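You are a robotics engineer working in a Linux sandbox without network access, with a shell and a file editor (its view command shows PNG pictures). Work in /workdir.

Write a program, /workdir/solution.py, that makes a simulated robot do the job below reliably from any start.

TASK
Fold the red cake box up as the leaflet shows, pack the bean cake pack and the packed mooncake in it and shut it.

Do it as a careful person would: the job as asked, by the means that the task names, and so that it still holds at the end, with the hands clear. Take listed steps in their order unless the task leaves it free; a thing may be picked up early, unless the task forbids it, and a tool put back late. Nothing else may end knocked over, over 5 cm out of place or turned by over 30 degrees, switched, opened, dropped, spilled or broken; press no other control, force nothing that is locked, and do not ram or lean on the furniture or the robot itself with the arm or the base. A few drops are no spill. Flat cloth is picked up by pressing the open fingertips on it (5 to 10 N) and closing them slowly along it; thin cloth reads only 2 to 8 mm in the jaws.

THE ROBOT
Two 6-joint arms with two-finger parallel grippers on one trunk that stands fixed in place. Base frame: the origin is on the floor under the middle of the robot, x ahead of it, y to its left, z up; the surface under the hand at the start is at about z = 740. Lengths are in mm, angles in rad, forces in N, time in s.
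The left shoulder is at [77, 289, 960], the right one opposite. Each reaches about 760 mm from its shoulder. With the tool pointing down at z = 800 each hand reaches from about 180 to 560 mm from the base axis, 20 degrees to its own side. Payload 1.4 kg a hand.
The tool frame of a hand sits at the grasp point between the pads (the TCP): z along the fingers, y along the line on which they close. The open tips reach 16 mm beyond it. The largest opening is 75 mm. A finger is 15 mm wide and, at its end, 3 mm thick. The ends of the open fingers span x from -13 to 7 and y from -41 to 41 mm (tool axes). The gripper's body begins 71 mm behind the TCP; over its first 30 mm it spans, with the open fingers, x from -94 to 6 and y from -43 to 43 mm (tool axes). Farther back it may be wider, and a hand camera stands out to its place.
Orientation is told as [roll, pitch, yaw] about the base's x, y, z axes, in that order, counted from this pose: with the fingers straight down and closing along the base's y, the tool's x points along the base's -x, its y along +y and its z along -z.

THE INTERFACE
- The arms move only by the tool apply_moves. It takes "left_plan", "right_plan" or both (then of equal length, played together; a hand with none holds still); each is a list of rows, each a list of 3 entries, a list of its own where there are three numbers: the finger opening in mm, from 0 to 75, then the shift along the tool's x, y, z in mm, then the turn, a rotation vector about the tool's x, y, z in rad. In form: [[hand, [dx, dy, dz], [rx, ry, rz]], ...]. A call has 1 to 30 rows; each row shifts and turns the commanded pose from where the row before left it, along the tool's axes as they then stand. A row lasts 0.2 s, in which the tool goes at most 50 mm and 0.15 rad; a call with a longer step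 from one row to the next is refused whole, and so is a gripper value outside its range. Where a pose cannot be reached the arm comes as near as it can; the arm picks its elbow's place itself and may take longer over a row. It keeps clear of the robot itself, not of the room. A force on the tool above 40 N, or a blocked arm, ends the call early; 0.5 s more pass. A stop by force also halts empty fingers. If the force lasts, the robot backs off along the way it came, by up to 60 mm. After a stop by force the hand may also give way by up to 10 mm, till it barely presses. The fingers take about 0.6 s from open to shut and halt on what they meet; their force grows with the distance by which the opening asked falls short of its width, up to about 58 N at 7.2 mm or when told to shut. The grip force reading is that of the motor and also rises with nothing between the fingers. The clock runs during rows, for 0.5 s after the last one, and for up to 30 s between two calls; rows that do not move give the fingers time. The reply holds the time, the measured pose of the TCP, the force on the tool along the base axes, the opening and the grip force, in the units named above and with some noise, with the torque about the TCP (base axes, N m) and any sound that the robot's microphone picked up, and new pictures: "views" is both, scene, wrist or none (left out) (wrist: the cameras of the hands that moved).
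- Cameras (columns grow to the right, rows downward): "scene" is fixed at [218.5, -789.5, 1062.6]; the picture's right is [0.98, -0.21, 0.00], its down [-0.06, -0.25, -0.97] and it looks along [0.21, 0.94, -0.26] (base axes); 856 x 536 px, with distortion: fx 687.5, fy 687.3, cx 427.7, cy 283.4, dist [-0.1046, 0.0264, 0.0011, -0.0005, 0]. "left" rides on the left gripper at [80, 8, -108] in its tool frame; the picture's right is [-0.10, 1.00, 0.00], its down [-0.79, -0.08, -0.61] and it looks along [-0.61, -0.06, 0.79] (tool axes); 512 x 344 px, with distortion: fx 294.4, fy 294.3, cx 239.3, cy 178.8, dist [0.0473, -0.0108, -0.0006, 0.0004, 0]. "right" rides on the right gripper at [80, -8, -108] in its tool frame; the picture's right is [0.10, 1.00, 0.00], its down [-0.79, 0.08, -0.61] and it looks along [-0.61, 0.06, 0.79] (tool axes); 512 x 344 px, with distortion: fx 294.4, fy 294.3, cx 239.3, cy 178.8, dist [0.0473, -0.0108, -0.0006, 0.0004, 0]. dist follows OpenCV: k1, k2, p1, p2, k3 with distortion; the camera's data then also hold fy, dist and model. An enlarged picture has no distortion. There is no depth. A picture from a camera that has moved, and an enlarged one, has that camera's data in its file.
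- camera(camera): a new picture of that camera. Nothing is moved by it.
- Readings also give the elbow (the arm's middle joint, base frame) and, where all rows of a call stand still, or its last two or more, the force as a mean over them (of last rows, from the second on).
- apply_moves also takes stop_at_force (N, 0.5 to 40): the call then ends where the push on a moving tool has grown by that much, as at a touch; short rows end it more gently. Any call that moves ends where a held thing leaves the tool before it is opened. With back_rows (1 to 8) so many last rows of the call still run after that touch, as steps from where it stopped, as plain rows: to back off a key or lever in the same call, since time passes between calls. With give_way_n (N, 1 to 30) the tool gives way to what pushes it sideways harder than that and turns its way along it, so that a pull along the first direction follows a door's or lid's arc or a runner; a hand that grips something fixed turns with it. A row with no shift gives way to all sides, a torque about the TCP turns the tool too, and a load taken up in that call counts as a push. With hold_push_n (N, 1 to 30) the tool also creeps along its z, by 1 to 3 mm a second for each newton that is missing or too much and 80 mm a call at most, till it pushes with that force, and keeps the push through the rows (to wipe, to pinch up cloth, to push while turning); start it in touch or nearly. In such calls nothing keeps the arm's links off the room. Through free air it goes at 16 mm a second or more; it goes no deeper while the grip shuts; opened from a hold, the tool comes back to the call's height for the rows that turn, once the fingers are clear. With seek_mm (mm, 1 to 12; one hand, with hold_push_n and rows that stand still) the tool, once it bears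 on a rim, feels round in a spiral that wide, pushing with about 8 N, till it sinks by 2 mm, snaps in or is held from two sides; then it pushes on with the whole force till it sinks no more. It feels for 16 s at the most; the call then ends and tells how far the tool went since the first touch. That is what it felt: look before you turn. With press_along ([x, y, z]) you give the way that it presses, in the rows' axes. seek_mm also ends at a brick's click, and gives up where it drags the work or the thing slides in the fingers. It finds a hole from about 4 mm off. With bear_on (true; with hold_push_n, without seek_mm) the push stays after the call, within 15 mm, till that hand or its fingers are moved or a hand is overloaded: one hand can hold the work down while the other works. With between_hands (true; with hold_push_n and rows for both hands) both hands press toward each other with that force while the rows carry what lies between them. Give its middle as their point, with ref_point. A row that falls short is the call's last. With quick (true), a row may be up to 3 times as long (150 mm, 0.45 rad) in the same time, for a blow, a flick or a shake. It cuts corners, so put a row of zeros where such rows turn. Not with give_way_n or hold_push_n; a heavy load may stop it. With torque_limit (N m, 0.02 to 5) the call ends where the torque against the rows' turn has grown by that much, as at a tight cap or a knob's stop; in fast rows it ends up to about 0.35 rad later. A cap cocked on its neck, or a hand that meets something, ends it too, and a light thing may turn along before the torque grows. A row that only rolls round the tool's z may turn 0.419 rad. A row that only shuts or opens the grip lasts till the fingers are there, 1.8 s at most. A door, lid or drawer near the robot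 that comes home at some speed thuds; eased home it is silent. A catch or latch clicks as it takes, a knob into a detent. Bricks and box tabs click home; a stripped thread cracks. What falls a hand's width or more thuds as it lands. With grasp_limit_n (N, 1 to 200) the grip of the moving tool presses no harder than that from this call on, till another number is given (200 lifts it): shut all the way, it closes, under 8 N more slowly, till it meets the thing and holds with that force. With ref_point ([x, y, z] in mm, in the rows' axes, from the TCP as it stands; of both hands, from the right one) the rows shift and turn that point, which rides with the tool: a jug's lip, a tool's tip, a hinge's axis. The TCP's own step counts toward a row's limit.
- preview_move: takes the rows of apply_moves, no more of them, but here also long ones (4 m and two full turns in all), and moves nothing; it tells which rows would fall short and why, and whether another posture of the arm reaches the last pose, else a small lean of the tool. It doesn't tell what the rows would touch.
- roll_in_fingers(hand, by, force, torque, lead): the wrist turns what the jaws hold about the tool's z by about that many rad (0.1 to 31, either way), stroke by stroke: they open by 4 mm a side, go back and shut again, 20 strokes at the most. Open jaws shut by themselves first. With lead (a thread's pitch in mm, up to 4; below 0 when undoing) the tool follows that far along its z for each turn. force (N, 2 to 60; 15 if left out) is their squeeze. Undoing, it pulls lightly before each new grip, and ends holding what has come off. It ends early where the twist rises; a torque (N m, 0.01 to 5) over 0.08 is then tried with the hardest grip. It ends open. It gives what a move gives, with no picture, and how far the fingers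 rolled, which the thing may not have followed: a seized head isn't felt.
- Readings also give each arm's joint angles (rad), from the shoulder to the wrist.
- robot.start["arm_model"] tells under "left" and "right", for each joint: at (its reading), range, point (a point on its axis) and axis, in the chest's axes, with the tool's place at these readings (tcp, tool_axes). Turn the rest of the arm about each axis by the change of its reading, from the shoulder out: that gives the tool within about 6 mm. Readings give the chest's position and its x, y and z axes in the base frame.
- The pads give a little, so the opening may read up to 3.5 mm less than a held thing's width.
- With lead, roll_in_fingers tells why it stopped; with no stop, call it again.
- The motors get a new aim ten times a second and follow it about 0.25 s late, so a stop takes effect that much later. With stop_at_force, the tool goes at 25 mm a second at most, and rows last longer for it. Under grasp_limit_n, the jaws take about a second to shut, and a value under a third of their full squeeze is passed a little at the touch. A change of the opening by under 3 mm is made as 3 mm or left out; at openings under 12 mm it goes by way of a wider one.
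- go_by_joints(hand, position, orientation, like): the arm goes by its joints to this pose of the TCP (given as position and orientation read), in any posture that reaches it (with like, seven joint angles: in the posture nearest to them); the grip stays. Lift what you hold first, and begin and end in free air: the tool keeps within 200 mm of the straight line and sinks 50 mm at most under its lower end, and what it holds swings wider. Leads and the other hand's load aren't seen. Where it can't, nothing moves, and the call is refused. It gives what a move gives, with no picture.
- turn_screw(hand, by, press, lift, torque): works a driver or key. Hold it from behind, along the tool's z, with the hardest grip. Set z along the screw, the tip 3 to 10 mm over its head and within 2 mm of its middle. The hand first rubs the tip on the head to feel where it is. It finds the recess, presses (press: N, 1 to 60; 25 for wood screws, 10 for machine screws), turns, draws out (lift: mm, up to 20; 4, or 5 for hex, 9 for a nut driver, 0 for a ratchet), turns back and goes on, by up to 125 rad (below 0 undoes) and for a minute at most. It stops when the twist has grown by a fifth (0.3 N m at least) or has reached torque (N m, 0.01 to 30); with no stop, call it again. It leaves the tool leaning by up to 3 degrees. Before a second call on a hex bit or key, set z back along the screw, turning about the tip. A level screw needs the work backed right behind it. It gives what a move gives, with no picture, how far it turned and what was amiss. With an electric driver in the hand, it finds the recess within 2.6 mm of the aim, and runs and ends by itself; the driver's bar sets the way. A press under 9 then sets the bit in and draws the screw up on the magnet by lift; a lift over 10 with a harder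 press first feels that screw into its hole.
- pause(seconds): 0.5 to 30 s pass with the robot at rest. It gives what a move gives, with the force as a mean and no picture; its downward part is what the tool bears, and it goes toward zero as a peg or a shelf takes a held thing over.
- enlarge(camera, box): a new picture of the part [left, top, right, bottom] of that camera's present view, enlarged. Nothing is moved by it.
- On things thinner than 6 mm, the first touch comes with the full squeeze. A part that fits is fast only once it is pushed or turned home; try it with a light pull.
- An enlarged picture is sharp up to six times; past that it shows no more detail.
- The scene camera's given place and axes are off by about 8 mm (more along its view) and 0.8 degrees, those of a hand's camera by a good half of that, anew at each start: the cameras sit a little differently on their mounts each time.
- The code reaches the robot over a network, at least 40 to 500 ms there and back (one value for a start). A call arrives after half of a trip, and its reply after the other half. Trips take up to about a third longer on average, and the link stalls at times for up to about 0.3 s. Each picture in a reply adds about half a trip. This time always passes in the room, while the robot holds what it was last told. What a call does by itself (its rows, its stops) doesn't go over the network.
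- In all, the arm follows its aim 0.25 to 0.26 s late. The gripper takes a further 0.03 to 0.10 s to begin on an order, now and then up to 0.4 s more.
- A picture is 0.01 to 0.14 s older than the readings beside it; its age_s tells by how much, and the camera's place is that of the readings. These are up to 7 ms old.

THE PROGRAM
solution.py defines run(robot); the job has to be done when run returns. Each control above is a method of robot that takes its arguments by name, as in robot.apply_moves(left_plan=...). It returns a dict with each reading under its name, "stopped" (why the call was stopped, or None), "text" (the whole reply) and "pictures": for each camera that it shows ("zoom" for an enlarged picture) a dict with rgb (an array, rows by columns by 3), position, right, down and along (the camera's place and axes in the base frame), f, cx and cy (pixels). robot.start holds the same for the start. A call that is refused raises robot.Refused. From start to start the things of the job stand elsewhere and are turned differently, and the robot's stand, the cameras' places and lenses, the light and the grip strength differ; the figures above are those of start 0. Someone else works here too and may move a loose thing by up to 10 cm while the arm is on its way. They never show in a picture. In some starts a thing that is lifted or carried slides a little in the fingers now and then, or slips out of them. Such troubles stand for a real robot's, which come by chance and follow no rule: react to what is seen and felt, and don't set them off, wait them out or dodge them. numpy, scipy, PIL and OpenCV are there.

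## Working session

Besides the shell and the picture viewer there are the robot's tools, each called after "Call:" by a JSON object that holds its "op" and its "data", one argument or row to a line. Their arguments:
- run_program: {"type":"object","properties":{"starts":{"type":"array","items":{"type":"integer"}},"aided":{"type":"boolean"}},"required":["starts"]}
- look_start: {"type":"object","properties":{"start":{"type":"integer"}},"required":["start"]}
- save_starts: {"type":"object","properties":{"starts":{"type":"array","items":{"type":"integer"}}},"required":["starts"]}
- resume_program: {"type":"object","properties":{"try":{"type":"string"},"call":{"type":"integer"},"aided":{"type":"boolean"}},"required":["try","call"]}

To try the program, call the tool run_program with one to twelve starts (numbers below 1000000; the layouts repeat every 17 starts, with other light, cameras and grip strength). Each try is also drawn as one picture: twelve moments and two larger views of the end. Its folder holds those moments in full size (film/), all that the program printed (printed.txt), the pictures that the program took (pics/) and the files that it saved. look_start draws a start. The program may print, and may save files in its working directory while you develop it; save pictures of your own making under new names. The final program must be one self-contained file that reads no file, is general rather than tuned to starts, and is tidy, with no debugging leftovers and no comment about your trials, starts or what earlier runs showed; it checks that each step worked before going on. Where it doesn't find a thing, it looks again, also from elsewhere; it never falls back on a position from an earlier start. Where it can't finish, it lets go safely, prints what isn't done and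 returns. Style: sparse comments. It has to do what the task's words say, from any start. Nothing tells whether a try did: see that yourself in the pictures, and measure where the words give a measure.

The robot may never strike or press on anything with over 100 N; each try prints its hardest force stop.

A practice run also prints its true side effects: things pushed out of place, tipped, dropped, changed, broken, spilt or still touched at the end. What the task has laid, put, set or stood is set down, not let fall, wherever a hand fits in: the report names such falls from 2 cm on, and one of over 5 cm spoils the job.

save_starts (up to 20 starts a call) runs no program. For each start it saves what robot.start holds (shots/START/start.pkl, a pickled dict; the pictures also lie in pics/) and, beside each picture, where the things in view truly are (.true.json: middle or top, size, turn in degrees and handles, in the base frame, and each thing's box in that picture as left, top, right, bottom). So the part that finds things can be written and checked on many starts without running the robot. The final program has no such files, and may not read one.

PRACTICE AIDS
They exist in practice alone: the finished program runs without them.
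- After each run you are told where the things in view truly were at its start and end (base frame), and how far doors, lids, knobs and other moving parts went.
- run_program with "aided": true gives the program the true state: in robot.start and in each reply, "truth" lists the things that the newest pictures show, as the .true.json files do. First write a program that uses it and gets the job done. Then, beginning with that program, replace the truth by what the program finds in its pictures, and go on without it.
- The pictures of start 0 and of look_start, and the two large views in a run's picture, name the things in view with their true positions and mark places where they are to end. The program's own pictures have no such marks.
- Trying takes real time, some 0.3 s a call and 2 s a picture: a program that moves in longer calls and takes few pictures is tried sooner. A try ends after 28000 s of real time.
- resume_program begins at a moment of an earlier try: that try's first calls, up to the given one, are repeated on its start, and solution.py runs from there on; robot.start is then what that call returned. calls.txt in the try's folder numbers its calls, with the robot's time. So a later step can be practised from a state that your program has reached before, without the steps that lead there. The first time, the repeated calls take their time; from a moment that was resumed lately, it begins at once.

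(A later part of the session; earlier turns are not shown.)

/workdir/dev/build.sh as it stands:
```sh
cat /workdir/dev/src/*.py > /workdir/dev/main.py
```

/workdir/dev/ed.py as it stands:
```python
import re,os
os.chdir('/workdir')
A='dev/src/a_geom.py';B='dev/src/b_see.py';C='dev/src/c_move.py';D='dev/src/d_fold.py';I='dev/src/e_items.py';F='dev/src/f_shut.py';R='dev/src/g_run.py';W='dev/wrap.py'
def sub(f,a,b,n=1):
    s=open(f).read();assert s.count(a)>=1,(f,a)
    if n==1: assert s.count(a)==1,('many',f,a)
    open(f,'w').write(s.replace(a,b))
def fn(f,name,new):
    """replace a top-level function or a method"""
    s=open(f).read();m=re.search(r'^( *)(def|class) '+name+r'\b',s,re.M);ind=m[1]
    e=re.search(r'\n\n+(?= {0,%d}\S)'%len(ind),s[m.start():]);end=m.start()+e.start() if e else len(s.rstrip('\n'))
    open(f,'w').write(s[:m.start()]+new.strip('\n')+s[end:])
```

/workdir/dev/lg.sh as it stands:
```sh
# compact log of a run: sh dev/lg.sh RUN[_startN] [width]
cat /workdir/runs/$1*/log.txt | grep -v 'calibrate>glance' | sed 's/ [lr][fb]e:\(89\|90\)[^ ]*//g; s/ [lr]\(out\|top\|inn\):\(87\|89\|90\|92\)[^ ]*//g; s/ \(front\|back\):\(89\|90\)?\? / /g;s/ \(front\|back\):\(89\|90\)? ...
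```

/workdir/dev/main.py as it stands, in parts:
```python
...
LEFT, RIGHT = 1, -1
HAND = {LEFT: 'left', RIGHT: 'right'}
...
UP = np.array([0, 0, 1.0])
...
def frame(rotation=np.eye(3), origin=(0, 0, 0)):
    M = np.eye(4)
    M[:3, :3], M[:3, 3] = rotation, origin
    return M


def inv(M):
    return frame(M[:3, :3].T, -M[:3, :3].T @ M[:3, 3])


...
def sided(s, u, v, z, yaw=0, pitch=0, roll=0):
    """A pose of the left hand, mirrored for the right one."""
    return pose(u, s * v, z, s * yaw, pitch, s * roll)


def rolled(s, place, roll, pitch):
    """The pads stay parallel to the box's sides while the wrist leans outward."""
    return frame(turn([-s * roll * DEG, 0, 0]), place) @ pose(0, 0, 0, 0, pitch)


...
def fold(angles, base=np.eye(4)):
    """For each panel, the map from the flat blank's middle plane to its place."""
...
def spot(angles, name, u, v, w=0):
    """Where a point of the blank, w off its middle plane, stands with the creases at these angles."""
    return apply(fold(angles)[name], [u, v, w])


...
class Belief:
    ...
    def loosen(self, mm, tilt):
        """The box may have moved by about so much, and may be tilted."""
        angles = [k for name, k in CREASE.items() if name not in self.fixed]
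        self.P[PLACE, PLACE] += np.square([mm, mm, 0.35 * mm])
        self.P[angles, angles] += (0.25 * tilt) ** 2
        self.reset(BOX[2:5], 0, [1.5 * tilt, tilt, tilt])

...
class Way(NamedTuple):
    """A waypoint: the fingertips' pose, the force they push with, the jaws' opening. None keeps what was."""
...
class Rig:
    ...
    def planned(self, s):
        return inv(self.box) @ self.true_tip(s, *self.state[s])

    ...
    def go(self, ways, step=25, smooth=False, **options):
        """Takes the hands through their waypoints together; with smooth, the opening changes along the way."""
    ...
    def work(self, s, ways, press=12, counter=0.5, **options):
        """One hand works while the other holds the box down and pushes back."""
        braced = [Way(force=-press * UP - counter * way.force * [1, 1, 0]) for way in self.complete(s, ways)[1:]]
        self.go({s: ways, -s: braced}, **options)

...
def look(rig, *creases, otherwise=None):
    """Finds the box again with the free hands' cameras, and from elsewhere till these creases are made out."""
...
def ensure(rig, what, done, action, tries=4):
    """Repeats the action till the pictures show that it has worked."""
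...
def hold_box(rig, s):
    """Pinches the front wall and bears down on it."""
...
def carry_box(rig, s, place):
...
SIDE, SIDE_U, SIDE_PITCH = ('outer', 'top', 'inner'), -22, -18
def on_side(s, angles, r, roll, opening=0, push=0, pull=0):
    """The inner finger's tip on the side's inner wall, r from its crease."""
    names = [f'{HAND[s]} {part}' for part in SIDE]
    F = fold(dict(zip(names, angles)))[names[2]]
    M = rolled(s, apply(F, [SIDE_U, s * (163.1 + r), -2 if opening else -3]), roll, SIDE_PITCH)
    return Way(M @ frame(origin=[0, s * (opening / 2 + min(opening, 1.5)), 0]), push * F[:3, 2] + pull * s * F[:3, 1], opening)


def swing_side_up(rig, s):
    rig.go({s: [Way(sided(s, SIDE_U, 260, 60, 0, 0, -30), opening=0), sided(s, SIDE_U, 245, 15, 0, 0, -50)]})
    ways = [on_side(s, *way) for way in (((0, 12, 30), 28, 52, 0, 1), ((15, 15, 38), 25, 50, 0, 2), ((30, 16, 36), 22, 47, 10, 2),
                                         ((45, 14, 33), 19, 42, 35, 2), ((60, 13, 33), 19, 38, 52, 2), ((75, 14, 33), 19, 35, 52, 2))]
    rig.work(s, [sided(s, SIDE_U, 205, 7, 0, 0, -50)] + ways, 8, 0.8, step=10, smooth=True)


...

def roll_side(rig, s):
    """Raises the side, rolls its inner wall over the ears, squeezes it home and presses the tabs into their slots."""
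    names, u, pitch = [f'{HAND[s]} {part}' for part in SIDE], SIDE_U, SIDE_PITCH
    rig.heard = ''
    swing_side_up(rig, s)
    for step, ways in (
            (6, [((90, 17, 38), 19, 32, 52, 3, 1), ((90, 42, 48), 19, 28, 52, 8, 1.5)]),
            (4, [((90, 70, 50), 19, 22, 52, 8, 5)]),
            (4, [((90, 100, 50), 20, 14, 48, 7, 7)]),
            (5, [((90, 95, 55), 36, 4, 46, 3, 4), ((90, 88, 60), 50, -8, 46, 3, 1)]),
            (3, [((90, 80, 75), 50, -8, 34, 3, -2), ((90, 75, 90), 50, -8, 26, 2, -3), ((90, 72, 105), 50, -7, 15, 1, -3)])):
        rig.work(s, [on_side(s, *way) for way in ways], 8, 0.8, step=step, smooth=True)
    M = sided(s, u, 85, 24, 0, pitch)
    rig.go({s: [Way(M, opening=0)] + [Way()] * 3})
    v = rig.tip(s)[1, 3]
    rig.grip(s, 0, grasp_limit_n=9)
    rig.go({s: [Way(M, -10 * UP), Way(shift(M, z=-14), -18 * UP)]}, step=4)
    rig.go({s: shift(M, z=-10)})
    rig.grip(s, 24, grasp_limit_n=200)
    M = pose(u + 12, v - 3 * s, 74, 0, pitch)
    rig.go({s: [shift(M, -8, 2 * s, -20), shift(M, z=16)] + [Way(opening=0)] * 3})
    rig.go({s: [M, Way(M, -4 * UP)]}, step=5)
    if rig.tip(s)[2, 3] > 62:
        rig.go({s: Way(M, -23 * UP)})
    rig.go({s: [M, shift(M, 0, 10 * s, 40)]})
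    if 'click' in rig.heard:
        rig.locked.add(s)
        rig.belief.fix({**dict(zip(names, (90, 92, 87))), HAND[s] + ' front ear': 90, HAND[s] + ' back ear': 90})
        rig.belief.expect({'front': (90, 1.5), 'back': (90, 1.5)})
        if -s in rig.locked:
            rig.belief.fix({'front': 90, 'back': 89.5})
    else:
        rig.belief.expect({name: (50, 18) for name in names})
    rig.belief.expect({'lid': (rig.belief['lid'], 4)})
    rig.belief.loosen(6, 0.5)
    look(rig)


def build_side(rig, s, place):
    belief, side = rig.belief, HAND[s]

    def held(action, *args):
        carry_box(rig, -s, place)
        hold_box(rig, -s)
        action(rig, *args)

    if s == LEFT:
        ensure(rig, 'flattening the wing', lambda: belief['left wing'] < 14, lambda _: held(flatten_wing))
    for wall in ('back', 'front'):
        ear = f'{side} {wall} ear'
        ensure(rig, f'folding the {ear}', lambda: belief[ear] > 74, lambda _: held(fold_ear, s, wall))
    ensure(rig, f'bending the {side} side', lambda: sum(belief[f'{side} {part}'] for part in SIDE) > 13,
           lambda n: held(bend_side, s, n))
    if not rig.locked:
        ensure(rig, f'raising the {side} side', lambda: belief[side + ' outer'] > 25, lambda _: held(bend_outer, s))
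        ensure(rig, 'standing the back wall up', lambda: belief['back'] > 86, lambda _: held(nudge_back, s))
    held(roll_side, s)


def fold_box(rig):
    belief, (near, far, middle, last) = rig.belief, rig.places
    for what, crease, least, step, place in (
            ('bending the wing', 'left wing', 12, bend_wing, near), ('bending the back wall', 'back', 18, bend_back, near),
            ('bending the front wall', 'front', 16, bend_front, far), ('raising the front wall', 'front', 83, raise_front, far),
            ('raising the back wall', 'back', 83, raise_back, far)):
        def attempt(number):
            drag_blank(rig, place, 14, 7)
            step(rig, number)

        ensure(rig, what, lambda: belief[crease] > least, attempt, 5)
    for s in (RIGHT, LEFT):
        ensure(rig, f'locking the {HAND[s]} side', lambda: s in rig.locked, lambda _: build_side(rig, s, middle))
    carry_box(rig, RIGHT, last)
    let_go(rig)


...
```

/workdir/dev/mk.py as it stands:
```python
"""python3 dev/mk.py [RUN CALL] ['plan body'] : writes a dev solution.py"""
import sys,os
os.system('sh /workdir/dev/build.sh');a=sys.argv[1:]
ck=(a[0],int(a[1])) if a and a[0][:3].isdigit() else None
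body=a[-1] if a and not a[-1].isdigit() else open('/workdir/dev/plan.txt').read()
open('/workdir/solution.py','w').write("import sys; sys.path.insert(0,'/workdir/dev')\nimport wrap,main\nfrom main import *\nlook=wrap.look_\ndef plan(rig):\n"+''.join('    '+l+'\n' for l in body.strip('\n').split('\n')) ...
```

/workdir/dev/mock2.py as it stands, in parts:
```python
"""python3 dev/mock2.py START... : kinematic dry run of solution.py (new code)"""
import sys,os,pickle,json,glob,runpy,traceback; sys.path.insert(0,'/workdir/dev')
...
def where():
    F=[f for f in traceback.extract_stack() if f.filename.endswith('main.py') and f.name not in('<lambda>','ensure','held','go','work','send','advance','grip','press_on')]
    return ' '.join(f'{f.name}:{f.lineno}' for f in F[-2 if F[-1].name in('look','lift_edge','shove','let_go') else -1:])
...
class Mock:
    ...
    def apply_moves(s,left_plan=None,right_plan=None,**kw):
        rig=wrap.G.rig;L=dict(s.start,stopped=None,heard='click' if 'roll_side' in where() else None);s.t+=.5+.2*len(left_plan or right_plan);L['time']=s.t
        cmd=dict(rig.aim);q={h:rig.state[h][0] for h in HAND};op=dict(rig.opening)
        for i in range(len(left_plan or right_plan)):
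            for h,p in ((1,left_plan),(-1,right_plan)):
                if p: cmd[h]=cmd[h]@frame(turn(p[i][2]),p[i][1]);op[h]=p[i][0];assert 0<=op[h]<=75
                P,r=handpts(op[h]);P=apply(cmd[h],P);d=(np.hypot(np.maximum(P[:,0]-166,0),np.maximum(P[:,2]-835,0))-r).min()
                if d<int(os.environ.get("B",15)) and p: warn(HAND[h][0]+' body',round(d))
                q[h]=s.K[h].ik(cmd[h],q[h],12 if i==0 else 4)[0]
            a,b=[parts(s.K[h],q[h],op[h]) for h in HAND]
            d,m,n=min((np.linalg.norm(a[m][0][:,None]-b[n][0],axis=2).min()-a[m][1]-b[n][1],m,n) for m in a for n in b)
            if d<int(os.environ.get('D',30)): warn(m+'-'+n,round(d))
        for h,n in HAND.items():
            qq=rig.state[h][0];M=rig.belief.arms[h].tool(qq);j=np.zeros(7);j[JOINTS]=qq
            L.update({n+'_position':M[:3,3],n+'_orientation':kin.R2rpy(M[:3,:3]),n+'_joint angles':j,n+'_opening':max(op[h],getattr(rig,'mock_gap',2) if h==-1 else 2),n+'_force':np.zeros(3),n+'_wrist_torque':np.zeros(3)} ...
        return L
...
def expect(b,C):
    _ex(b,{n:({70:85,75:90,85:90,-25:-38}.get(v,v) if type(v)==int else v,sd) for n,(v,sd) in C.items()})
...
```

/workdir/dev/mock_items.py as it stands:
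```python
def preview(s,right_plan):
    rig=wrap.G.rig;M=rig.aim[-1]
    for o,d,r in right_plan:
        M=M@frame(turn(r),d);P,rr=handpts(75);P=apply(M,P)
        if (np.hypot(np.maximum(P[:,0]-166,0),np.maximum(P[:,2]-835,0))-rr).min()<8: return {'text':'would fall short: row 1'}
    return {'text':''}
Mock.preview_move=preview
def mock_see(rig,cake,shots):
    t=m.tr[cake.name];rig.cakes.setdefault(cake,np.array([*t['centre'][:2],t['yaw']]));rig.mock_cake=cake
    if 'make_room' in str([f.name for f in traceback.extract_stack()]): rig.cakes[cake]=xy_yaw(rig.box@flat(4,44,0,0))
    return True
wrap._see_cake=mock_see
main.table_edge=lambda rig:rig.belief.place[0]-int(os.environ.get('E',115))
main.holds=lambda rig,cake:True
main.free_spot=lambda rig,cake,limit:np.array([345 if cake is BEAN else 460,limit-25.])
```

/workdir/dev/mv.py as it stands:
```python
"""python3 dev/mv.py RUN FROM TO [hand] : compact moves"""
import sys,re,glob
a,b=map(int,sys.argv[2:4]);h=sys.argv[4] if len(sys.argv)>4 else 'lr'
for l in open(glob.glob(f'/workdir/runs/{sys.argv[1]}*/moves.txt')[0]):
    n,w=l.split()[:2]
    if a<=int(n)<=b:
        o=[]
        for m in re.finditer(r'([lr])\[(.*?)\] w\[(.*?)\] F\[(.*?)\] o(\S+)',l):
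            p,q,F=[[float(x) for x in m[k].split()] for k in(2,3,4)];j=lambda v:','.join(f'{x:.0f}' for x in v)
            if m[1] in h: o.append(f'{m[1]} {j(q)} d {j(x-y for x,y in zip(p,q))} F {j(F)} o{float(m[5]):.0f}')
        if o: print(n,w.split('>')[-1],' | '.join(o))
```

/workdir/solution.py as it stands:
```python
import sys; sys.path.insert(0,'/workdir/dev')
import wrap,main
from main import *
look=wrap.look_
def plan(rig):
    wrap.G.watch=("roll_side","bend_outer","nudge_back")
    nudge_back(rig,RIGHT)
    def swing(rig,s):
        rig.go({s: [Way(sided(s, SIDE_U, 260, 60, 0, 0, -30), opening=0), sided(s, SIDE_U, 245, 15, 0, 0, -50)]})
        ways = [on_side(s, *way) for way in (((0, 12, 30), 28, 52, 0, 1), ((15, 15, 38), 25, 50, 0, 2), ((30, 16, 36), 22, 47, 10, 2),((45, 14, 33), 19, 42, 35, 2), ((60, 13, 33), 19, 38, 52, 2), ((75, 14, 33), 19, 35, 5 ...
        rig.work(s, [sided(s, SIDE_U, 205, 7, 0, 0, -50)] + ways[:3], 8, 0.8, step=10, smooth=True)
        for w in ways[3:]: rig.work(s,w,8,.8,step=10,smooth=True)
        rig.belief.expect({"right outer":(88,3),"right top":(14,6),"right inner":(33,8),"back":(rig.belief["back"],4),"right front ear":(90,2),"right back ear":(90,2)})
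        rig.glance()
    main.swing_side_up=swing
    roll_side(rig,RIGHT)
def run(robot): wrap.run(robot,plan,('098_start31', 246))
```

Call:
{"op": "resume_program", "data": {
  "try": "098_start31",
  "call": 246,
  "aided": true
}}

```text
start 31: the program ran to its end; ended at 577 s after 31 calls; force stops 0; side effects: gift front is still touched; picture: runs/099_start31/film.png
truly, at the start (base frame, mm): red cake box middle [288.0, 208.0, 741.0], turned -67.0 degrees; bean cake pack middle [301.0, -202.0, 750.0], turned 52.0 degrees; red cake box inside top [291.0, 210.0, 743.0], turned -67.0 degrees; packed mooncake middle [252.0, -75.0, 751.0], turned 11.0 degrees; yellow t-shirt middle [427.0, -456.0, 766.0], its own corners (two of the hem, then the upper outer ends) [[445.0, -464.0, 741.0], [411.0, -406.0, 741.0], [389.0, -369.0, 745.0], [493.0, -529.0, 741.0]], the middle of its top edge [426.0, -341.0, 741.0], 24% lying open; red cake box back wall middle [376.0, 245.0, 741.0], turned to -0.0 degrees (shut 90.0, open 0.0); red cake box lid middle [463.0, 281.0, 741.0], turned to -0.0 degrees (shut 90.0, open 0.0); red cake box left back ear middle [331.0, 348.0, 741.0], turned to 0.0 degrees (shut 90.0, open 0.0); red cake box right back ear middle [418.0, 141.0, 741.0], turned to 0.0 degrees (shut 90.0, open 0.0); red cake box left lid wing middle [424.0, 376.0, 741.0], turned to 0.0 degrees (shut 90.0, open 0.0); red cake box right lid wing middle [503.0, 187.0, 741.0], turned to 0.0 degrees (shut 90.0, open 0.0); red cake box left outer wall middle [241.0, 321.0, 741.0], turned to 0.0 degrees (shut 90.0, open 0.0); red cake box right outer wall middle [335.0, 95.0, 741.0], turned to 0.0 degrees (shut 90.0, open 0.0); red cake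 box tuck flap middle [546.0, 316.0, 741.0], turned to -0.0 degrees (shut 90.0, open 0.0); red cake box left wall top middle [226.0, 355.0, 741.0], turned to 0.0 degrees (shut 90.0, open 0.0); red cake box right wall top middle [349.0, 60.0, 741.0], turned to 0.0 degrees (shut 90.0, open 0.0)
truly, at the end (base frame, mm): red cake box middle [422.0, 109.0, 742.0], turned -91.0 degrees; bean cake pack middle [392.0, -254.0, 750.0], turned -1.0 degrees; red cake box inside top [426.0, 109.0, 743.0], turned -91.0 degrees; packed mooncake middle [499.0, -272.0, 751.0], turned -91.0 degrees; red cake box front wall middle [361.0, 110.0, 775.0], turned to 91.3 degrees (shut 90.0, open 0.0); red cake box left front ear middle [347.0, 218.0, 775.0], turned to -32.5 degrees (shut 90.0, open 0.0); red cake box left outer wall middle [423.0, 232.0, 742.0], turned to 0.4 degrees (shut 90.0, open 0.0); red cake box back wall middle [484.0, 109.0, 776.0], turned to 88.4 degrees (shut 90.0, open 0.0); red cake box left wall top middle [424.0, 269.0, 742.0], turned to 0.7 degrees (shut 90.0, open 0.0); red cake box right front ear middle [388.0, 25.0, 774.0], turned to 89.8 degrees (shut 90.0, open 0.0); red cake box left back ear middle [494.0, 220.0, 774.0], turned to -18.7 degrees (shut 90.0, open 0.0); red cake box left lid wing middle [480.0, 209.0, 870.0], turned to 22.6 degrees (shut 90.0, open 0.0); red cake box lid middle [489.0, 109.0, 869.0], turned to -1.9 degrees (shut 90.0, open 0.0); red cake box right back ear middle [456.0, 24.0, 775.0], turned to 90.5 degrees (shut 90.0, open 0.0); red cake box right inner wall middle [421.0, 6.0, 814.0], turned to 69.7 degrees (shut 90.0, open 0.0); red cake box left inner wall middle [424.0, 306.0, 743.0], turned to 0.3 degrees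 (shut 90.0, open 0.0)
truly, parts that move: red cake box back wall turns from 90 (shut) to 0 (open) degrees: -0 at the start, -0 to 151.7 on the way, 88.4 at the end; red cake box lid turns from 90 (shut) to 0 (open) degrees: -0 at the start, -10.4 to 4.5 on the way, -1.9 at the end; red cake box left back ear turns from 90 (shut) to 0 (open) degrees: 0 at the start, -38.3 to 6.1 on the way, -18.7 at the end; red cake box right back ear turns from 90 (shut) to 0 (open) degrees: 0 at the start, -38.3 to 172 on the way, 90.5 at the end; red cake box left lid wing turns from 90 (shut) to 0 (open) degrees: 0 at the start, 0 to 55.5 on the way, 22.6 at the end; red cake box right lid wing turns from 90 (shut) to 0 (open) degrees: 0 at the start, 0 to 10.8 on the way, 1.4 at the end; red cake box left outer wall turns from 90 (shut) to 0 (open) degrees: 0 at the start, -1.4 to 0.4 on the way, 0.4 at the end; red cake box right outer wall turns from 90 (shut) to 0 (open) degrees: 0 at the start, 0 to 90.5 on the way, 49.1 at the end
calls 277 t 576.8 real 275
```

```bash
cd /workdir; sh dev/lg.sh 099 200 | sed 's/bean.*//; s/l[fb]e:-[0-9]* //g; s/lwin:2[0-9] //; s/red \[.*//'; python3 dev/mv.py 099 253 270 r
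```

```text
247    w nudge_back front:91 lid:-4 rfe:94 rinn:24 back:75 rtop:4 
248    w nudge_back rwin:11 front:92 rinn:24 rtop:4 lid:4 rout:43 back:92 rfe:94 
249    w nudge_back front:91 rinn:24 rfe:94 rtop:4 
252 nudge_back lr  280/405 [408 118   0] d[-12   9   1] front:92 back:88 tuck:4~3? lbe:-22(-19) rfe:97~3(94) rbe:93(90) rout:44 rinn:27~3(24) 6s
253    w roll_side front:92 rtop:4 rinn:24 rfe:94 rout:43 
254    w roll_side rinn:24 rtop:4 front:92 rout:44 rfe:94 
255    w roll_side rinn:24 rtop:4 front:92 rout:55 rfe:94 
256    w roll_side rtop:4 front:92 rinn:24 rout:68 rfe:94 
257    w roll_side rtop:5 front:92 rinn:24 rout:82 rfe:94 
258    w roll_side rtop:12 front:92 rfe:94 rinn:35 
260 roll_side>glance lr  160/256 [408 119   0] d[-12  10   1] front:92 back:87 tuck:4~3? lbe:-22(-19) rtop:14~5 rinn:34~5 1s
261    w roll_side rtop:63 rfe:94 front:91 rinn:47 
262    w roll_side rfe:94 rtop:66 rinn:82 front:91 
263    w roll_side rinn:100 rtop:68 front:91 
264    w roll_side rinn:98 rtop:65 front:91 
265    w roll_side rinn:114 rtop:64 front:91 
266    w roll_side rinn:121 rtop:59 front:91 
267    w roll_side>grip rinn:120 rtop:59 front:91 
268    w roll_side rinn:115 front:91 rtop:65 
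269    w roll_side rinn:115 front:91 rtop:65 
270    w roll_side>grip rinn:113 front:91 rtop:60 
271    w roll_side rinn:70 front:91 rtop:36 rout:52 back:88 
272    w roll_side rinn:80 front:91 rtop:40 rout:49 back:88 
273    w roll_side rinn:81 front:91 rtop:39 rout:49 back:88 
274    w roll_side front:91 rinn:70 rtop:36 rout:49 back:88 
277 roll_side lr  214/263 [411 119   1] d[-11  10   2] front:92 back:87 tuck:4~2? lbe:-22(-19) rout:49? rtop:54~11? rinn:53~11(70) 4s
253 roll_side r -22,-245,15 d 1,0,1 F 0,0,-1 o0
254 roll_side r -22,-161,57 d 0,8,6 F 0,0,1 o10
255 roll_side r -22,-155,62 d 0,7,4 F -1,1,2 o35
256 roll_side r -22,-143,69 d 0,6,1 F 0,1,2 o52
257 roll_side r -22,-120,76 d -2,4,1 F 2,2,-1 o52
258 roll_side r -22,-97,75 d -3,-3,-5 F 3,4,-2 o52
261 roll_side r -22,-89,64 d -2,-5,-6 F -0,3,-7 o52
262 roll_side r -22,-90,54 d -6,-1,-13 F 1,-1,-4 o52
263 roll_side r -22,-94,46 d -8,-4,-14 F 2,-3,-4 o47
264 roll_side r -22,-77,32 d -5,-12,-8 F 2,3,-1 o47
265 roll_side r -22,-86,23 d -1,0,2 F -1,-4,2 o15
266 roll_side r -22,-85,24 d 2,1,1 F -3,-2,-1 o8
268 roll_side r -22,-85,10 d -1,0,0 F 0,-1,-18 o9
269 roll_side r -22,-85,14 d 1,0,-4 F 1,1,2 o9
```

```bash
cd /workdir
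python3 - <<'E'
exec(open('dev/ed.py').read())
fn(D,'nudge_back','''
def nudge_back(rig, s, angle):
    """The back wall's crease has some slack, within which a light push on the wing sets it."""
    start, lid, via = rig.belief['back'], rig.belief['lid'], sided(s, 40, 200, 160, 20, 0, -45)
    way = np.sign(angle - start)

    def at(back, v=112):
        u, _, z = spot({'back': back, 'lid': lid}, 'lid', 196, 0, -6 * way)
        return sided(s, u, v, z, 20, 0, -50)

    rig.go({s: [Way(via, opening=0), at(start - 10 * way, 175), at(start - 10 * way)]})
    rig.go({s: [at(start), at(angle), Way()]}, step=8)
    rig.go({s: [at(angle - 14 * way), at(angle - 14 * way, 175), via]}, step=12)
    rig.belief.expect({'back': (87, 5), 'lid': (lid, 2)})
    look(rig, 'back')


def tilt_front(rig, angle):
    G = fold({'front': angle})['front'] @ inv(fold({'front': rig.belief['front']})['front'])
    rig.go({rig.holder: [Way(G @ rig.planned(rig.holder), -8 * UP), Way(force=-8 * UP)]})
    rig.belief.expect({'front': (angle, 3)})
    rig.belief.loosen(2, 0.3)
    look(rig, 'front')
''')
s=open(D).read()
a=s.index('def roll_side'); b=s.index("    M = sided(s, u, 85, 24, 0, pitch)")
s=s[:a]+'''def roll_side(rig, s):
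    """Pushing close to the crease, with a pull, makes the narrow top strip bend before the inner wall does."""
    swing_side_up(rig, s)
    for step, ways in ((6, [((90, 17, 38), 19, 32, 52, 3, 1), ((90, 42, 48), 19, 28, 52, 8, 1.5)]),
                       (4, [((90, 70, 50), 19, 22, 52, 8, 5)]), (4, [((90, 100, 50), 20, 14, 48, 7, 7)])):
        rig.work(s, [on_side(s, *way) for way in ways], 8, 0.8, step=step, smooth=True)


def catch_side(rig, s):
    """Gets a side that is rolled but has sprung back between the jaws; the outer finger raises it."""
    def at(v, z, roll, opening, push=0):
        M = rolled(s, [SIDE_U, s * v, z], roll, SIDE_PITCH) @ frame(origin=[0, -s * opening / 2, 0])
        return Way(M, np.array([0, -s * push, 0]), opening)

    rig.go({s: [at(200, 100, 40, 75), at(155, 42, 48, 75)]})
    rig.work(s, [at(125, 42, 48, 75, 1), at(92, 52, 40, 70, 2.5), at(92, 47, 20, 55, 2.5)], 8, 0.8, step=8, smooth=True)


def lock_side(rig, s):
    """Rolls the side's inner wall over the ears, squeezes it home and presses the tabs into their slots."""
    names, u, pitch = [f'{HAND[s]} {part}' for part in SIDE], SIDE_U, SIDE_PITCH
    rig.heard = ''
    (roll_side if rig.belief[names[1]] + rig.belief[names[2]] < 75 else catch_side)(rig, s)
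    for step, ways in ((5, [((90, 95, 55), 36, 4, 46, 3, 4), ((90, 88, 60), 50, -8, 46, 3, 1)]),
                       (3, [((90, 80, 75), 50, -8, 34, 3, -2), ((90, 75, 90), 50, -8, 26, 2, -3), ((90, 72, 105), 50, -7, 15, 1, -3)])):
        rig.work(s, [on_side(s, *way) for way in ways], 8, 0.8, step=step, smooth=True)
'''+s[b:]
open(D,'w').write(s)
sub(D,"""        rig.belief.expect({name: (50, 18) for name in names})
    rig.belief.expect({'lid': (rig.belief['lid'], 4)})
""","""        rig.belief.expect({**dict(zip(names, ((50, 12), (37, 8), (65, 20)))), 'back': (rig.belief['back'], 4)})
    rig.belief.expect({'lid': (rig.belief['lid'], 3)})
""")
fn(D,'build_side','''
def build_side(rig, s, place, attempt):
    belief, side = rig.belief, HAND[s]

    def held(action, *args):
        carry_box(rig, -s, place)
        hold_box(rig, -s)
        action(rig, *args)

    def clear_wing(most):
        ensure(rig, 'flattening the wing', lambda: s == RIGHT or belief['left wing'] < most, lambda _: held(flatten_wing))

    def upright(wall):
        return 85 < belief[wall] < 90

    def set_walls(number):
        if not upright('back'):
            held(nudge_back, s, 89 + 3 * number if belief['back'] < 88 else 87)
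        if not upright('front'):
            held(tilt_front, 87.5)

    clear_wing(14)
    for wall in ('back', 'front'):
        ear = f'{side} {wall} ear'
        ensure(rig, f'folding the {ear}', lambda: belief[ear] > 74, lambda _: held(fold_ear, s, wall))
    ensure(rig, f'bending the {side} side', lambda: sum(belief[f'{side} {part}'] for part in SIDE) > 13, lambda n: held(bend_side, s, n))
    clear_wing(7)
    carry_box(rig, -s, place)
    hold_box(rig, -s)
    if not rig.locked:
        ensure(rig, 'setting the walls upright', lambda: rig.holder and upright('front') and upright('back'), set_walls, 6)
    elif attempt:
        tilt_front(rig, 87)
    lock_side(rig, s)
''')
sub(D,"lambda _: build_side(rig, s, middle))","lambda n: build_side(rig, s, middle, n))")
sub('dev/mock2.py',"'roll_side' in where()","'lock_side' in where()")
E
for r in 19 22 28; do grep -E 'flatten|fold_ear|bend_side>look' runs/098_start$r/log.txt | tail -4 | grep -o 'lwin:[^ ]*' | tr '\n' ' '; echo; done
```

```text
lwin:3? lwin:4 lwin:4? 

lwin:-7(-4) lwin:-7? lwin:-7? lwin:-7 
```

```bash
cd /workdir; python3 - <<'E'
exec(open('dev/ed.py').read())
fn(D,'build_side','''
def build_side(rig, s, place, attempt):
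    """The side's top strip only passes between front and back wall while neither leans in, nor far out."""
    belief, side = rig.belief, HAND[s]

    def hold():
        carry_box(rig, -s, place)
        hold_box(rig, -s)

    def held(action, *args):
        hold()
        action(rig, *args)

    def clear_wing(most):
        ensure(rig, 'flattening the wing', lambda: s == RIGHT or belief['left wing'] < most, lambda _: held(flatten_wing))

    def upright(*walls):
        return all(85 < belief[wall] < 90 for wall in walls)

    def set_walls(number):
        hold()
        if not upright('back'):
            nudge_back(rig, s, 89 + 3 * number if belief['back'] < 88 else 87)
        if not upright('front'):
            tilt_front(rig, 87.5)

    clear_wing(14)
    for wall in ('back', 'front'):
        ear = f'{side} {wall} ear'
        ensure(rig, f'folding the {ear}', lambda: belief[ear] > 74, lambda _: held(fold_ear, s, wall))
    ensure(rig, f'bending the {side} side', lambda: sum(belief[f'{side} {part}'] for part in SIDE) > 13, lambda n: held(bend_side, s, n))
    clear_wing(7)
    if not rig.locked:
        ensure(rig, f'raising the {side} side', lambda: belief[side + ' outer'] > 25, lambda _: held(bend_outer, s))
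        ensure(rig, 'setting the walls upright', lambda: rig.holder and upright('front', 'back'), set_walls, 6)
    elif attempt:
        held(tilt_front, 87)
    hold_box(rig, -s)
    lock_side(rig, s)
''')
E
python3 dev/mk.py '
prepare(rig)
rig.belief.expect({"left wing":(20,1)})
fold_box(rig)
rig.belief.fixed=set();rig.locked=set();hold_box(rig,LEFT)
rig.belief.expect({"right outer":(50,1),"right top":(37,1),"right inner":(70,1),"back":(92,1),"front":(92,1)})
nudge_back(rig,RIGHT,87);tilt_front(rig,87.5);lock_side(rig,RIGHT)'; C=1 python3 dev/mock2.py 14 2>&1 | grep -E 'start|FAIL|catch|nudge|tilt|lock_side|calls|TROUBLE' | cut -c1-250
python3 dev/mk.py 099_start31 277 'wrap.G.watch=("lock_side","tilt_front")
rig.belief.expect({"right top":(37,5),"right inner":(68,5)})
build_side(rig,RIGHT,rig.places[2],1)'
```

```text
== start 14 [288.0, 208.0, 741.0]
calls 238 t 572.1999999999997 real 42
!! nudge_back:1182 | r tip-rwing -1, r fing-rwing -1
!! nudge_back:1183 | r tip-rwing -1, r fing-rwing -1
!! lock_side:1271 | body-j5 20, j5-j5 21
!! lock_side:1277 | r tip-rfe -1, r fing-rfe -1, l tip-lfe -1, l fing-lfe -1, r fing-rin -1
!! lock_side:1273 | r fing-rin -1
!! lock_side:1280 | r fing-rin -1, r tip-rin -1
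```

```bash
cd /workdir; cat solution.py; ls runs/099_start31/ck_*; tail -2 runs/099_start31/calls.txt | cut -c1-150
```

```text
import sys; sys.path.insert(0,'/workdir/dev')
import wrap,main
from main import *
look=wrap.look_
def plan(rig):
    wrap.G.watch=("lock_side","tilt_front")
    rig.belief.expect({"right top":(37,5),"right inner":(68,5)})
    build_side(rig,RIGHT,rig.places[2],1)
def run(robot): wrap.run(robot,plan,('099_start31', 277))
runs/099_start31/ck_0252.pkl
runs/099_start31/ck_0277.pkl
276 577.0 s camera
277 577.2 s camera
```

Call:
{"op": "resume_program", "data": {
  "try": "099_start31",
  "call": 277,
  "aided": true
}}

```text
start 31: the program ran to its end; ended at 621 s after 20 calls; force stops 0; side effects: gift front is still touched; picture: runs/100_start31/film.png
truly, at the start (base frame, mm): red cake box middle [288.0, 208.0, 741.0], turned -67.0 degrees; bean cake pack middle [301.0, -202.0, 750.0], turned 52.0 degrees; red cake box inside top [291.0, 210.0, 743.0], turned -67.0 degrees; packed mooncake middle [252.0, -75.0, 751.0], turned 11.0 degrees; yellow t-shirt middle [427.0, -456.0, 766.0], its own corners (two of the hem, then the upper outer ends) [[445.0, -464.0, 741.0], [411.0, -406.0, 741.0], [389.0, -369.0, 745.0], [493.0, -529.0, 741.0]], the middle of its top edge [426.0, -341.0, 741.0], 24% lying open; red cake box back wall middle [376.0, 245.0, 741.0], turned to -0.0 degrees (shut 90.0, open 0.0); red cake box lid middle [463.0, 281.0, 741.0], turned to -0.0 degrees (shut 90.0, open 0.0); red cake box left back ear middle [331.0, 348.0, 741.0], turned to 0.0 degrees (shut 90.0, open 0.0); red cake box right back ear middle [418.0, 141.0, 741.0], turned to 0.0 degrees (shut 90.0, open 0.0); red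 cake box left lid wing middle [424.0, 376.0, 741.0], turned to 0.0 degrees (shut 90.0, open 0.0); red cake box right lid wing middle [503.0, 187.0, 741.0], turned to 0.0 degrees (shut 90.0, open 0.0); red cake box left outer wall middle [241.0, 321.0, 741.0], turned to 0.0 degrees (shut 90.0, open 0.0); red cake box right outer wall middle [335.0, 95.0, 741.0], turned to 0.0 degrees (shut 90.0, open 0.0); red cake box tuck flap middle [546.0, 316.0, 741.0], turned to -0.0 degrees (shut 90.0, open 0.0); red cake box left wall top middle [226.0, 355.0, 741.0], turned to 0.0 degrees (shut 90.0, open 0.0); red cake box right wall top middle [349.0, 60.0, 741.0], turned to 0.0 degrees (shut 90.0, open 0.0)
truly, at the end (base frame, mm): red cake box middle [421.0, 110.0, 742.0], turned -91.0 degrees; bean cake pack middle [392.0, -254.0, 750.0], turned -1.0 degrees; red cake box inside top [425.0, 110.0, 743.0], turned -91.0 degrees; packed mooncake middle [499.0, -272.0, 751.0], turned -91.0 degrees; red cake box front wall middle [358.0, 111.0, 775.0], turned to 86.5 degrees (shut 90.0, open 0.0); red cake box left front ear middle [345.0, 219.0, 773.0], turned to -32.5 degrees (shut 90.0, open 0.0); red cake box left outer wall middle [423.0, 232.0, 742.0], turned to 0.3 degrees (shut 90.0, open 0.0); red cake box left wall top middle [424.0, 270.0, 742.0], turned to 0.7 degrees (shut 90.0, open 0.0); red cake box right front ear middle [384.0, 26.0, 776.0], turned to 91.7 degrees (shut 90.0, open 0.0); red cake box back wall middle [485.0, 109.0, 776.0], turned to 86.4 degrees (shut 90.0, open 0.0); red cake box left back ear middle [495.0, 220.0, 774.0], turned to -18.7 degrees (shut 90.0, open 0.0); red cake box left lid wing middle [485.0, 209.0, 871.0], turned to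 22.6 degrees (shut 90.0, open 0.0); red cake box lid middle [493.0, 109.0, 869.0], turned to -2.2 degrees (shut 90.0, open 0.0); red cake box right inner wall middle [420.0, 8.0, 812.0], turned to 71.8 degrees (shut 90.0, open 0.0); red cake box left inner wall middle [424.0, 306.0, 743.0], turned to 0.3 degrees (shut 90.0, open 0.0); red cake box right back ear middle [456.0, 25.0, 776.0], turned to 90.5 degrees (shut 90.0, open 0.0)
truly, parts that move: red cake box back wall turns from 90 (shut) to 0 (open) degrees: -0 at the start, -0 to 151.7 on the way, 86.4 at the end; red cake box lid turns from 90 (shut) to 0 (open) degrees: -0 at the start, -10.4 to 4.5 on the way, -2.2 at the end; red cake box left back ear turns from 90 (shut) to 0 (open) degrees: 0 at the start, -38.3 to 6.1 on the way, -18.7 at the end; red cake box right back ear turns from 90 (shut) to 0 (open) degrees: 0 at the start, -38.3 to 172 on the way, 90.5 at the end; red cake box left lid wing turns from 90 (shut) to 0 (open) degrees: 0 at the start, 0 to 55.5 on the way, 22.6 at the end; red cake box right lid wing turns from 90 (shut) to 0 (open) degrees: 0 at the start, 0 to 10.8 on the way, 1.4 at the end; red cake box left outer wall turns from 90 (shut) to 0 (open) degrees: 0 at the start, -1.4 to 0.4 on the way, 0.3 at the end; red cake box right outer wall turns from 90 (shut) to 0 (open) degrees: 0 at the start, 0 to 90.5 on the way, 49.8 at the end
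calls 297 t 620.2 real 184
```

```bash
cd /workdir; sh dev/lg.sh 100 200 | sed 's/bean.*//; s/l[fb]e:-[0-9()-]* //g; s/lwin:2[0-9] //; s/red \[.*//'; python3 dev/mv.py 100 277 294 r
```

```text
278    w set_walls>tilt_front front:87 back:88 rinn:70 
281 set_walls>tilt_front lr  213/303 [410 118   0] d[-11   9   1] front:88 back:87 tuck:4? rout:49? rtop:38~4? rinn:69~4 3s
282    w lock_side>catch_side rtop:36 rinn:70 front:87 rout:49 back:88 
283    w lock_side>catch_side rtop:36 rinn:70 front:86 back:88 
284    w lock_side rinn:110 rtop:56 front:86 back:88 
285    w lock_side rinn:119 rtop:58 front:86 back:88 
286    w lock_side rinn:121 rtop:58 front:86 back:88 
287    w lock_side>grip rinn:120 rtop:59 front:86 back:88 
288    w lock_side rinn:114 front:86 rtop:66 back:88 
289    w lock_side rinn:114 front:86 rtop:66 back:88 
290    w lock_side>grip rinn:112 front:86 rtop:61 back:88 
291    w lock_side rinn:72 front:86 rtop:37 rout:52 back:86 
292    w lock_side rinn:80 front:86 rtop:39 rout:50 back:86 
293    w lock_side rinn:81 front:86 rtop:39 rout:50 back:86 
294    w lock_side front:86 rinn:72 rtop:37 rout:50 back:86 
297 lock_side lr  233/273 [410 119   0] d[-11   9   1] front:87 back:85 tuck:4? rout:47? rtop:34~6? rinn:77~6(72) 4s
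279 look r -70,-187,213 d 1,1,-1 F 1,1,1 o75
282 catch_side r -22,-130,70 d -1,1,-1 F -1,1,-2 o75
283 catch_side r -22,-66,56 d -2,5,5 F 4,4,-2 o55
284 lock_side r -22,-77,32 d -3,-12,-7 F 1,3,-2 o47
285 lock_side r -22,-86,23 d 1,1,3 F -2,-4,-0 o16
286 lock_side r -22,-85,24 d 1,3,2 F -1,-4,-1 o8
288 lock_side r -22,-85,10 d -1,1,-2 F -1,-1,-18 o9
289 lock_side r -22,-85,14 d 0,1,-5 F 1,1,0 o9
291 lock_side r -10,-79,90 d -1,1,-1 F 0,-1,0 o0
292 lock_side r -10,-79,74 d 0,1,-1 F -1,-2,-4 o0
293 lock_side r -10,-79,74 d -3,-1,-4 F -0,-1,-23 o0
294 lock_side r -10,-89,114 d 0,4,-1 F -1,-1,0 o0
```

```bash
cd /workdir; python3 - <<'E'
exec(open('dev/ed.py').read())
fn(D,'catch_side','''
def catch_side(rig, s):
    """For a side that is rolled but has sprung back: the outer finger raises it, the inner pad bears on its top."""
    def at(v, z, roll, opening, push=0, press=0):
        M = rolled(s, [SIDE_U, s * v, z], roll, SIDE_PITCH) @ frame(origin=[0, -s * opening / 2, 0])
        return Way(M, np.array([0, -s * push, -press]), opening)

    rig.go({s: [at(200, 100, 40, 75), at(155, 42, 48, 75)]})
    for ways in ([at(125, 42, 48, 75, 1), at(92, 52, 40, 70, 2.5)], [at(90, 52, 40, 26, 2.5), at(90, 44, 40, 26, 3, 6)],
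                 [at(90, 39, 40, 26, 3, 22)], [at(90, 43, 40, 26, 3), at(92, 45, 20, 50, 2.5)]):
        rig.work(s, ways, 8, 0.8, step=8, smooth=True)
''')
E
python3 dev/mk.py 099_start31 277 'wrap.G.watch=("lock_side","tilt_front")
rig.belief.expect({"right top":(37,5),"right inner":(68,5)})
build_side(rig,RIGHT,rig.places[2],1)'
```

```text
(no output)
```

Call:
{"op": "resume_program", "data": {
  "try": "099_start31",
  "call": 277,
  "aided": true
}}

```text
start 31: the program ran to its end; ended at 629 s after 23 calls; force stops 0; side effects: gift front is still touched; picture: runs/101_start31/film.png
truly, at the start (base frame, mm): red cake box middle [288.0, 208.0, 741.0], turned -67.0 degrees; bean cake pack middle [301.0, -202.0, 750.0], turned 52.0 degrees; red cake box inside top [291.0, 210.0, 743.0], turned -67.0 degrees; packed mooncake middle [252.0, -75.0, 751.0], turned 11.0 degrees; yellow t-shirt middle [427.0, -456.0, 766.0], its own corners (two of the hem, then the upper outer ends) [[445.0, -464.0, 741.0], [411.0, -406.0, 741.0], [389.0, -369.0, 745.0], [493.0, -529.0, 741.0]], the middle of its top edge [426.0, -341.0, 741.0], 24% lying open; red cake box back wall middle [376.0, 245.0, 741.0], turned to -0.0 degrees (shut 90.0, open 0.0); red cake box lid middle [463.0, 281.0, 741.0], turned to -0.0 degrees (shut 90.0, open 0.0); red cake box left back ear middle [331.0, 348.0, 741.0], turned to 0.0 degrees (shut 90.0, open 0.0); red cake box right back ear middle [418.0, 141.0, 741.0], turned to 0.0 degrees (shut 90.0, open 0.0); red cake box left lid wing middle [424.0, 376.0, 741.0], turned to 0.0 degrees (shut 90.0, open 0.0); red cake box right lid wing middle [503.0, 187.0, 741.0], turned to 0.0 degrees (shut 90.0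, open 0.0); red cake box left outer wall middle [241.0, 321.0, 741.0], turned to 0.0 degrees (shut 90.0, open 0.0); red cake box right outer wall middle [335.0, 95.0, 741.0], turned to 0.0 degrees (shut 90.0, open 0.0); red cake box tuck flap middle [546.0, 316.0, 741.0], turned to -0.0 degrees (shut 90.0, open 0.0); red cake box left wall top middle [226.0, 355.0, 741.0], turned to 0.0 degrees (shut 90.0, open 0.0); red cake box right wall top middle [349.0, 60.0, 741.0], turned to 0.0 degrees (shut 90.0, open 0.0)
truly, at the end (base frame, mm): red cake box middle [420.0, 107.0, 743.0], turned -91.0 degrees; bean cake pack middle [392.0, -254.0, 750.0], turned -1.0 degrees; red cake box inside top [424.0, 107.0, 745.0], turned -91.0 degrees; packed mooncake middle [499.0, -272.0, 751.0], turned -91.0 degrees; red cake box front wall middle [356.0, 109.0, 777.0], turned to 86.8 degrees (shut 90.0, open 0.0); red cake box left front ear middle [343.0, 217.0, 773.0], turned to -32.5 degrees (shut 90.0, open 0.0); red cake box left outer wall middle [421.0, 230.0, 742.0], turned to 1.1 degrees (shut 90.0, open 0.0); red cake box left wall top middle [422.0, 267.0, 742.0], turned to 0.6 degrees (shut 90.0, open 0.0); red cake box right front ear middle [383.0, 23.0, 779.0], turned to 89.3 degrees (shut 90.0, open 0.0); red cake box back wall middle [484.0, 107.0, 777.0], turned to 85.6 degrees (shut 90.0, open 0.0); red cake box left back ear middle [494.0, 218.0, 773.0], turned to -18.7 degrees (shut 90.0, open 0.0); red cake box left lid wing middle [485.0, 209.0, 870.0], turned to 22.6 degrees (shut 90.0, open 0.0); red cake box right inner wall middle [418.0, 9.0, 816.0], turned to 80.2 degrees (shut 90.0, open 0.0); red cake box lid middle [493.0, 108.0, 870.0],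 turned to -2.4 degrees (shut 90.0, open 0.0); red cake box left inner wall middle [422.0, 304.0, 742.0], turned to 0.3 degrees (shut 90.0, open 0.0); red cake box right back ear middle [455.0, 22.0, 779.0], turned to 88.2 degrees (shut 90.0, open 0.0)
truly, parts that move: red cake box back wall turns from 90 (shut) to 0 (open) degrees: -0 at the start, -0 to 88.4 on the way, 85.6 at the end; red cake box lid turns from 90 (shut) to 0 (open) degrees: -0 at the start, -2.4 to -0 on the way, -2.4 at the end; red cake box left back ear turns from 90 (shut) to 0 (open) degrees: 0 at the start, -18.7 to 0 on the way, -18.7 at the end; red cake box right back ear turns from 90 (shut) to 0 (open) degrees: 0 at the start, 0 to 90.5 on the way, 88.2 at the end; red cake box left lid wing turns from 90 (shut) to 0 (open) degrees: 0 at the start, 0 to 22.6 on the way, 22.6 at the end; red cake box right lid wing turns from 90 (shut) to 0 (open) degrees: 0 at the start, 0 to 1.4 on the way, 1.4 at the end; red cake box left outer wall turns from 90 (shut) to 0 (open) degrees: 0 at the start, 0 to 2.8 on the way, 1.1 at the end; red cake box right outer wall turns from 90 (shut) to 0 (open) degrees: 0 at the start, 0 to 90.4 on the way, 51.8 at the end
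calls 300 t 628.1 real 223
```

```bash
cd /workdir; sh dev/lg.sh 101 200 | sed 's/bean.*//; s/l[fb]e:-[0-9()-]* //g; s/lwin:2[0-9] //; s/red \[/[/'; python3 dev/mv.py 101 282 297 r
```

```text
278    w set_walls>tilt_front front:87 back:88 rinn:70 [421, 109, 742]y-91t0 
281 set_walls>tilt_front lr  220/311 [410 118   0] d[-11   9   1] front:88 back:87 tuck:4? rout:49? rtop:38~4? rinn:69~4 3s
282    w lock_side>catch_side rtop:36 rinn:70 front:87 rout:49 back:88 [421, 109, 742]y-91t0 
283    w lock_side>catch_side rtop:36 rinn:70 front:86 back:88 [421, 109, 742]y-91t0 
284    w lock_side>catch_side rtop:49 rinn:94 front:86 back:88 [422, 110, 741]y-91t0 
285    w lock_side>catch_side rtop:64 rinn:84 front:86 back:88 [422, 110, 742]y-91t0 
286    w lock_side>catch_side rtop:38 rinn:74 front:86 back:87 [422, 110, 742]y-91t0 
287    w lock_side rinn:110 rtop:56 front:86 back:87 [422, 110, 742]y-91t0 
288    w lock_side rinn:119 rtop:58 front:86 back:87 [421, 110, 742]y-91t0 
289    w lock_side rinn:121 rtop:58 front:86 back:87 [422, 110, 742]y-91t0 
290    w lock_side>grip rinn:120 rtop:59 front:86 back:87 [421, 110, 742]y-91t0 
291    w lock_side rinn:114 front:86 rtop:66 back:87 [421, 110, 741]y-91t0 
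292    w lock_side rinn:114 front:86 rtop:66 back:87 [421, 110, 742]y-91t0 
293    w lock_side>grip rinn:113 front:86 rtop:60 back:87 [421, 110, 742]y-91t0 
294    w lock_side rtop:31 front:87 rinn:132 back:86 [422, 109, 743]y-91t1 
295    w lock_side rtop:31 front:87 rinn:132 back:86 [423, 111, 742]y-91t1 
296    w lock_side rtop:30 front:87 rinn:132 back:86 [422, 111, 741]y-90t0 
297    w lock_side rtop:27 front:87 rinn:134 lout:3 back:86 [419, 100, 747]y-91t3 
300 lock_side lr  204/249 [409 118   1] d[-11  11   2] tilt1 front:87 back:84 tuck:4? rout:51 rtop:36~7? rinn:73~7(80) 4s
282 catch_side r -22,-130,70 d 0,1,0 F -0,-0,-1 o75
283 catch_side r -22,-65,74 d -1,3,0 F 1,4,-0 o69
284 catch_side r -22,-80,52 d -2,0,-2 F -1,2,-5 o26
285 catch_side r -22,-80,47 d -7,-2,-7 F 2,2,-22 o27
286 catch_side r -22,-68,53 d -3,4,-1 F 2,2,1 o51
287 lock_side r -22,-77,32 d -4,-11,-7 F 4,3,-1 o45
288 lock_side r -22,-86,23 d 1,2,4 F -4,-5,3 o15
289 lock_side r -22,-85,24 d 1,2,3 F -2,-3,-0 o8
291 lock_side r -22,-85,10 d -2,1,-3 F 0,-1,-17 o9
292 lock_side r -22,-85,14 d 0,3,-6 F -3,-4,1 o9
294 lock_side r -10,-80,90 d -8,-4,-15 F 1,-0,5 o5
295 lock_side r -10,-80,74 d -8,-2,-2 F -1,-2,-6 o5
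296 lock_side r -10,-80,74 d -10,-3,-5 F -0,-1,-24 o5
297 lock_side r -10,-90,114 d -11,1,-31 F -0,-2,8 o5
```

```bash
cd /workdir; python3 dev/mk.py 099_start31 277 'wrap.G.watch=("tilt_front",)
import json
s=RIGHT
def tell(t):
    for c in ("scene","left","right"): rig.robot.camera(camera=c)
    A=wrap.true_angles(wrap.G.truth);T=wrap.G.truth
    wrap.log(t,{wrap.short(n):a for n,a in A.items() if "left" not in n},T["red cake box"]["centre"],rig.tip(s)[:3,3].round(),rig.reply["right_force"],rig.gap(s))
    cv2.imwrite(f"z_{t}.png",rig.robot.enlarge(camera="right",box=[170,120,350,270])["pictures"]["zoom"]["rgb"][...,::-1])
def at(v, z, roll, opening, push=0, press=0):
    M = rolled(s, [SIDE_U, s * v, z], roll, SIDE_PITCH) @ frame(origin=[0, -s * opening / 2, 0])
    return Way(M, np.array([0, -s * push, -press]), opening)
tilt_front(rig,87.5)
rig.go({s: [at(200, 100, 40, 75), at(155, 42, 48, 75)]})
for k,ways in enumerate(([at(125, 42, 48, 75, 1), at(92, 52, 40, 70, 2.5)], [at(90, 52, 40, 26, 2.5), at(90, 44, 40, 26, 3, 6)],[at(90, 39, 40, 26, 3, 22)],[at(90, 39, 40, 34, 3, 22)],[at(90, 35, 40, 34, 5, 28)])):
    rig.work(s, ways, 8, 0.8, step=8, smooth=True);tell(k)
rig.go({s:at(92,52,40,50)})'
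```

```text
(no output)
```

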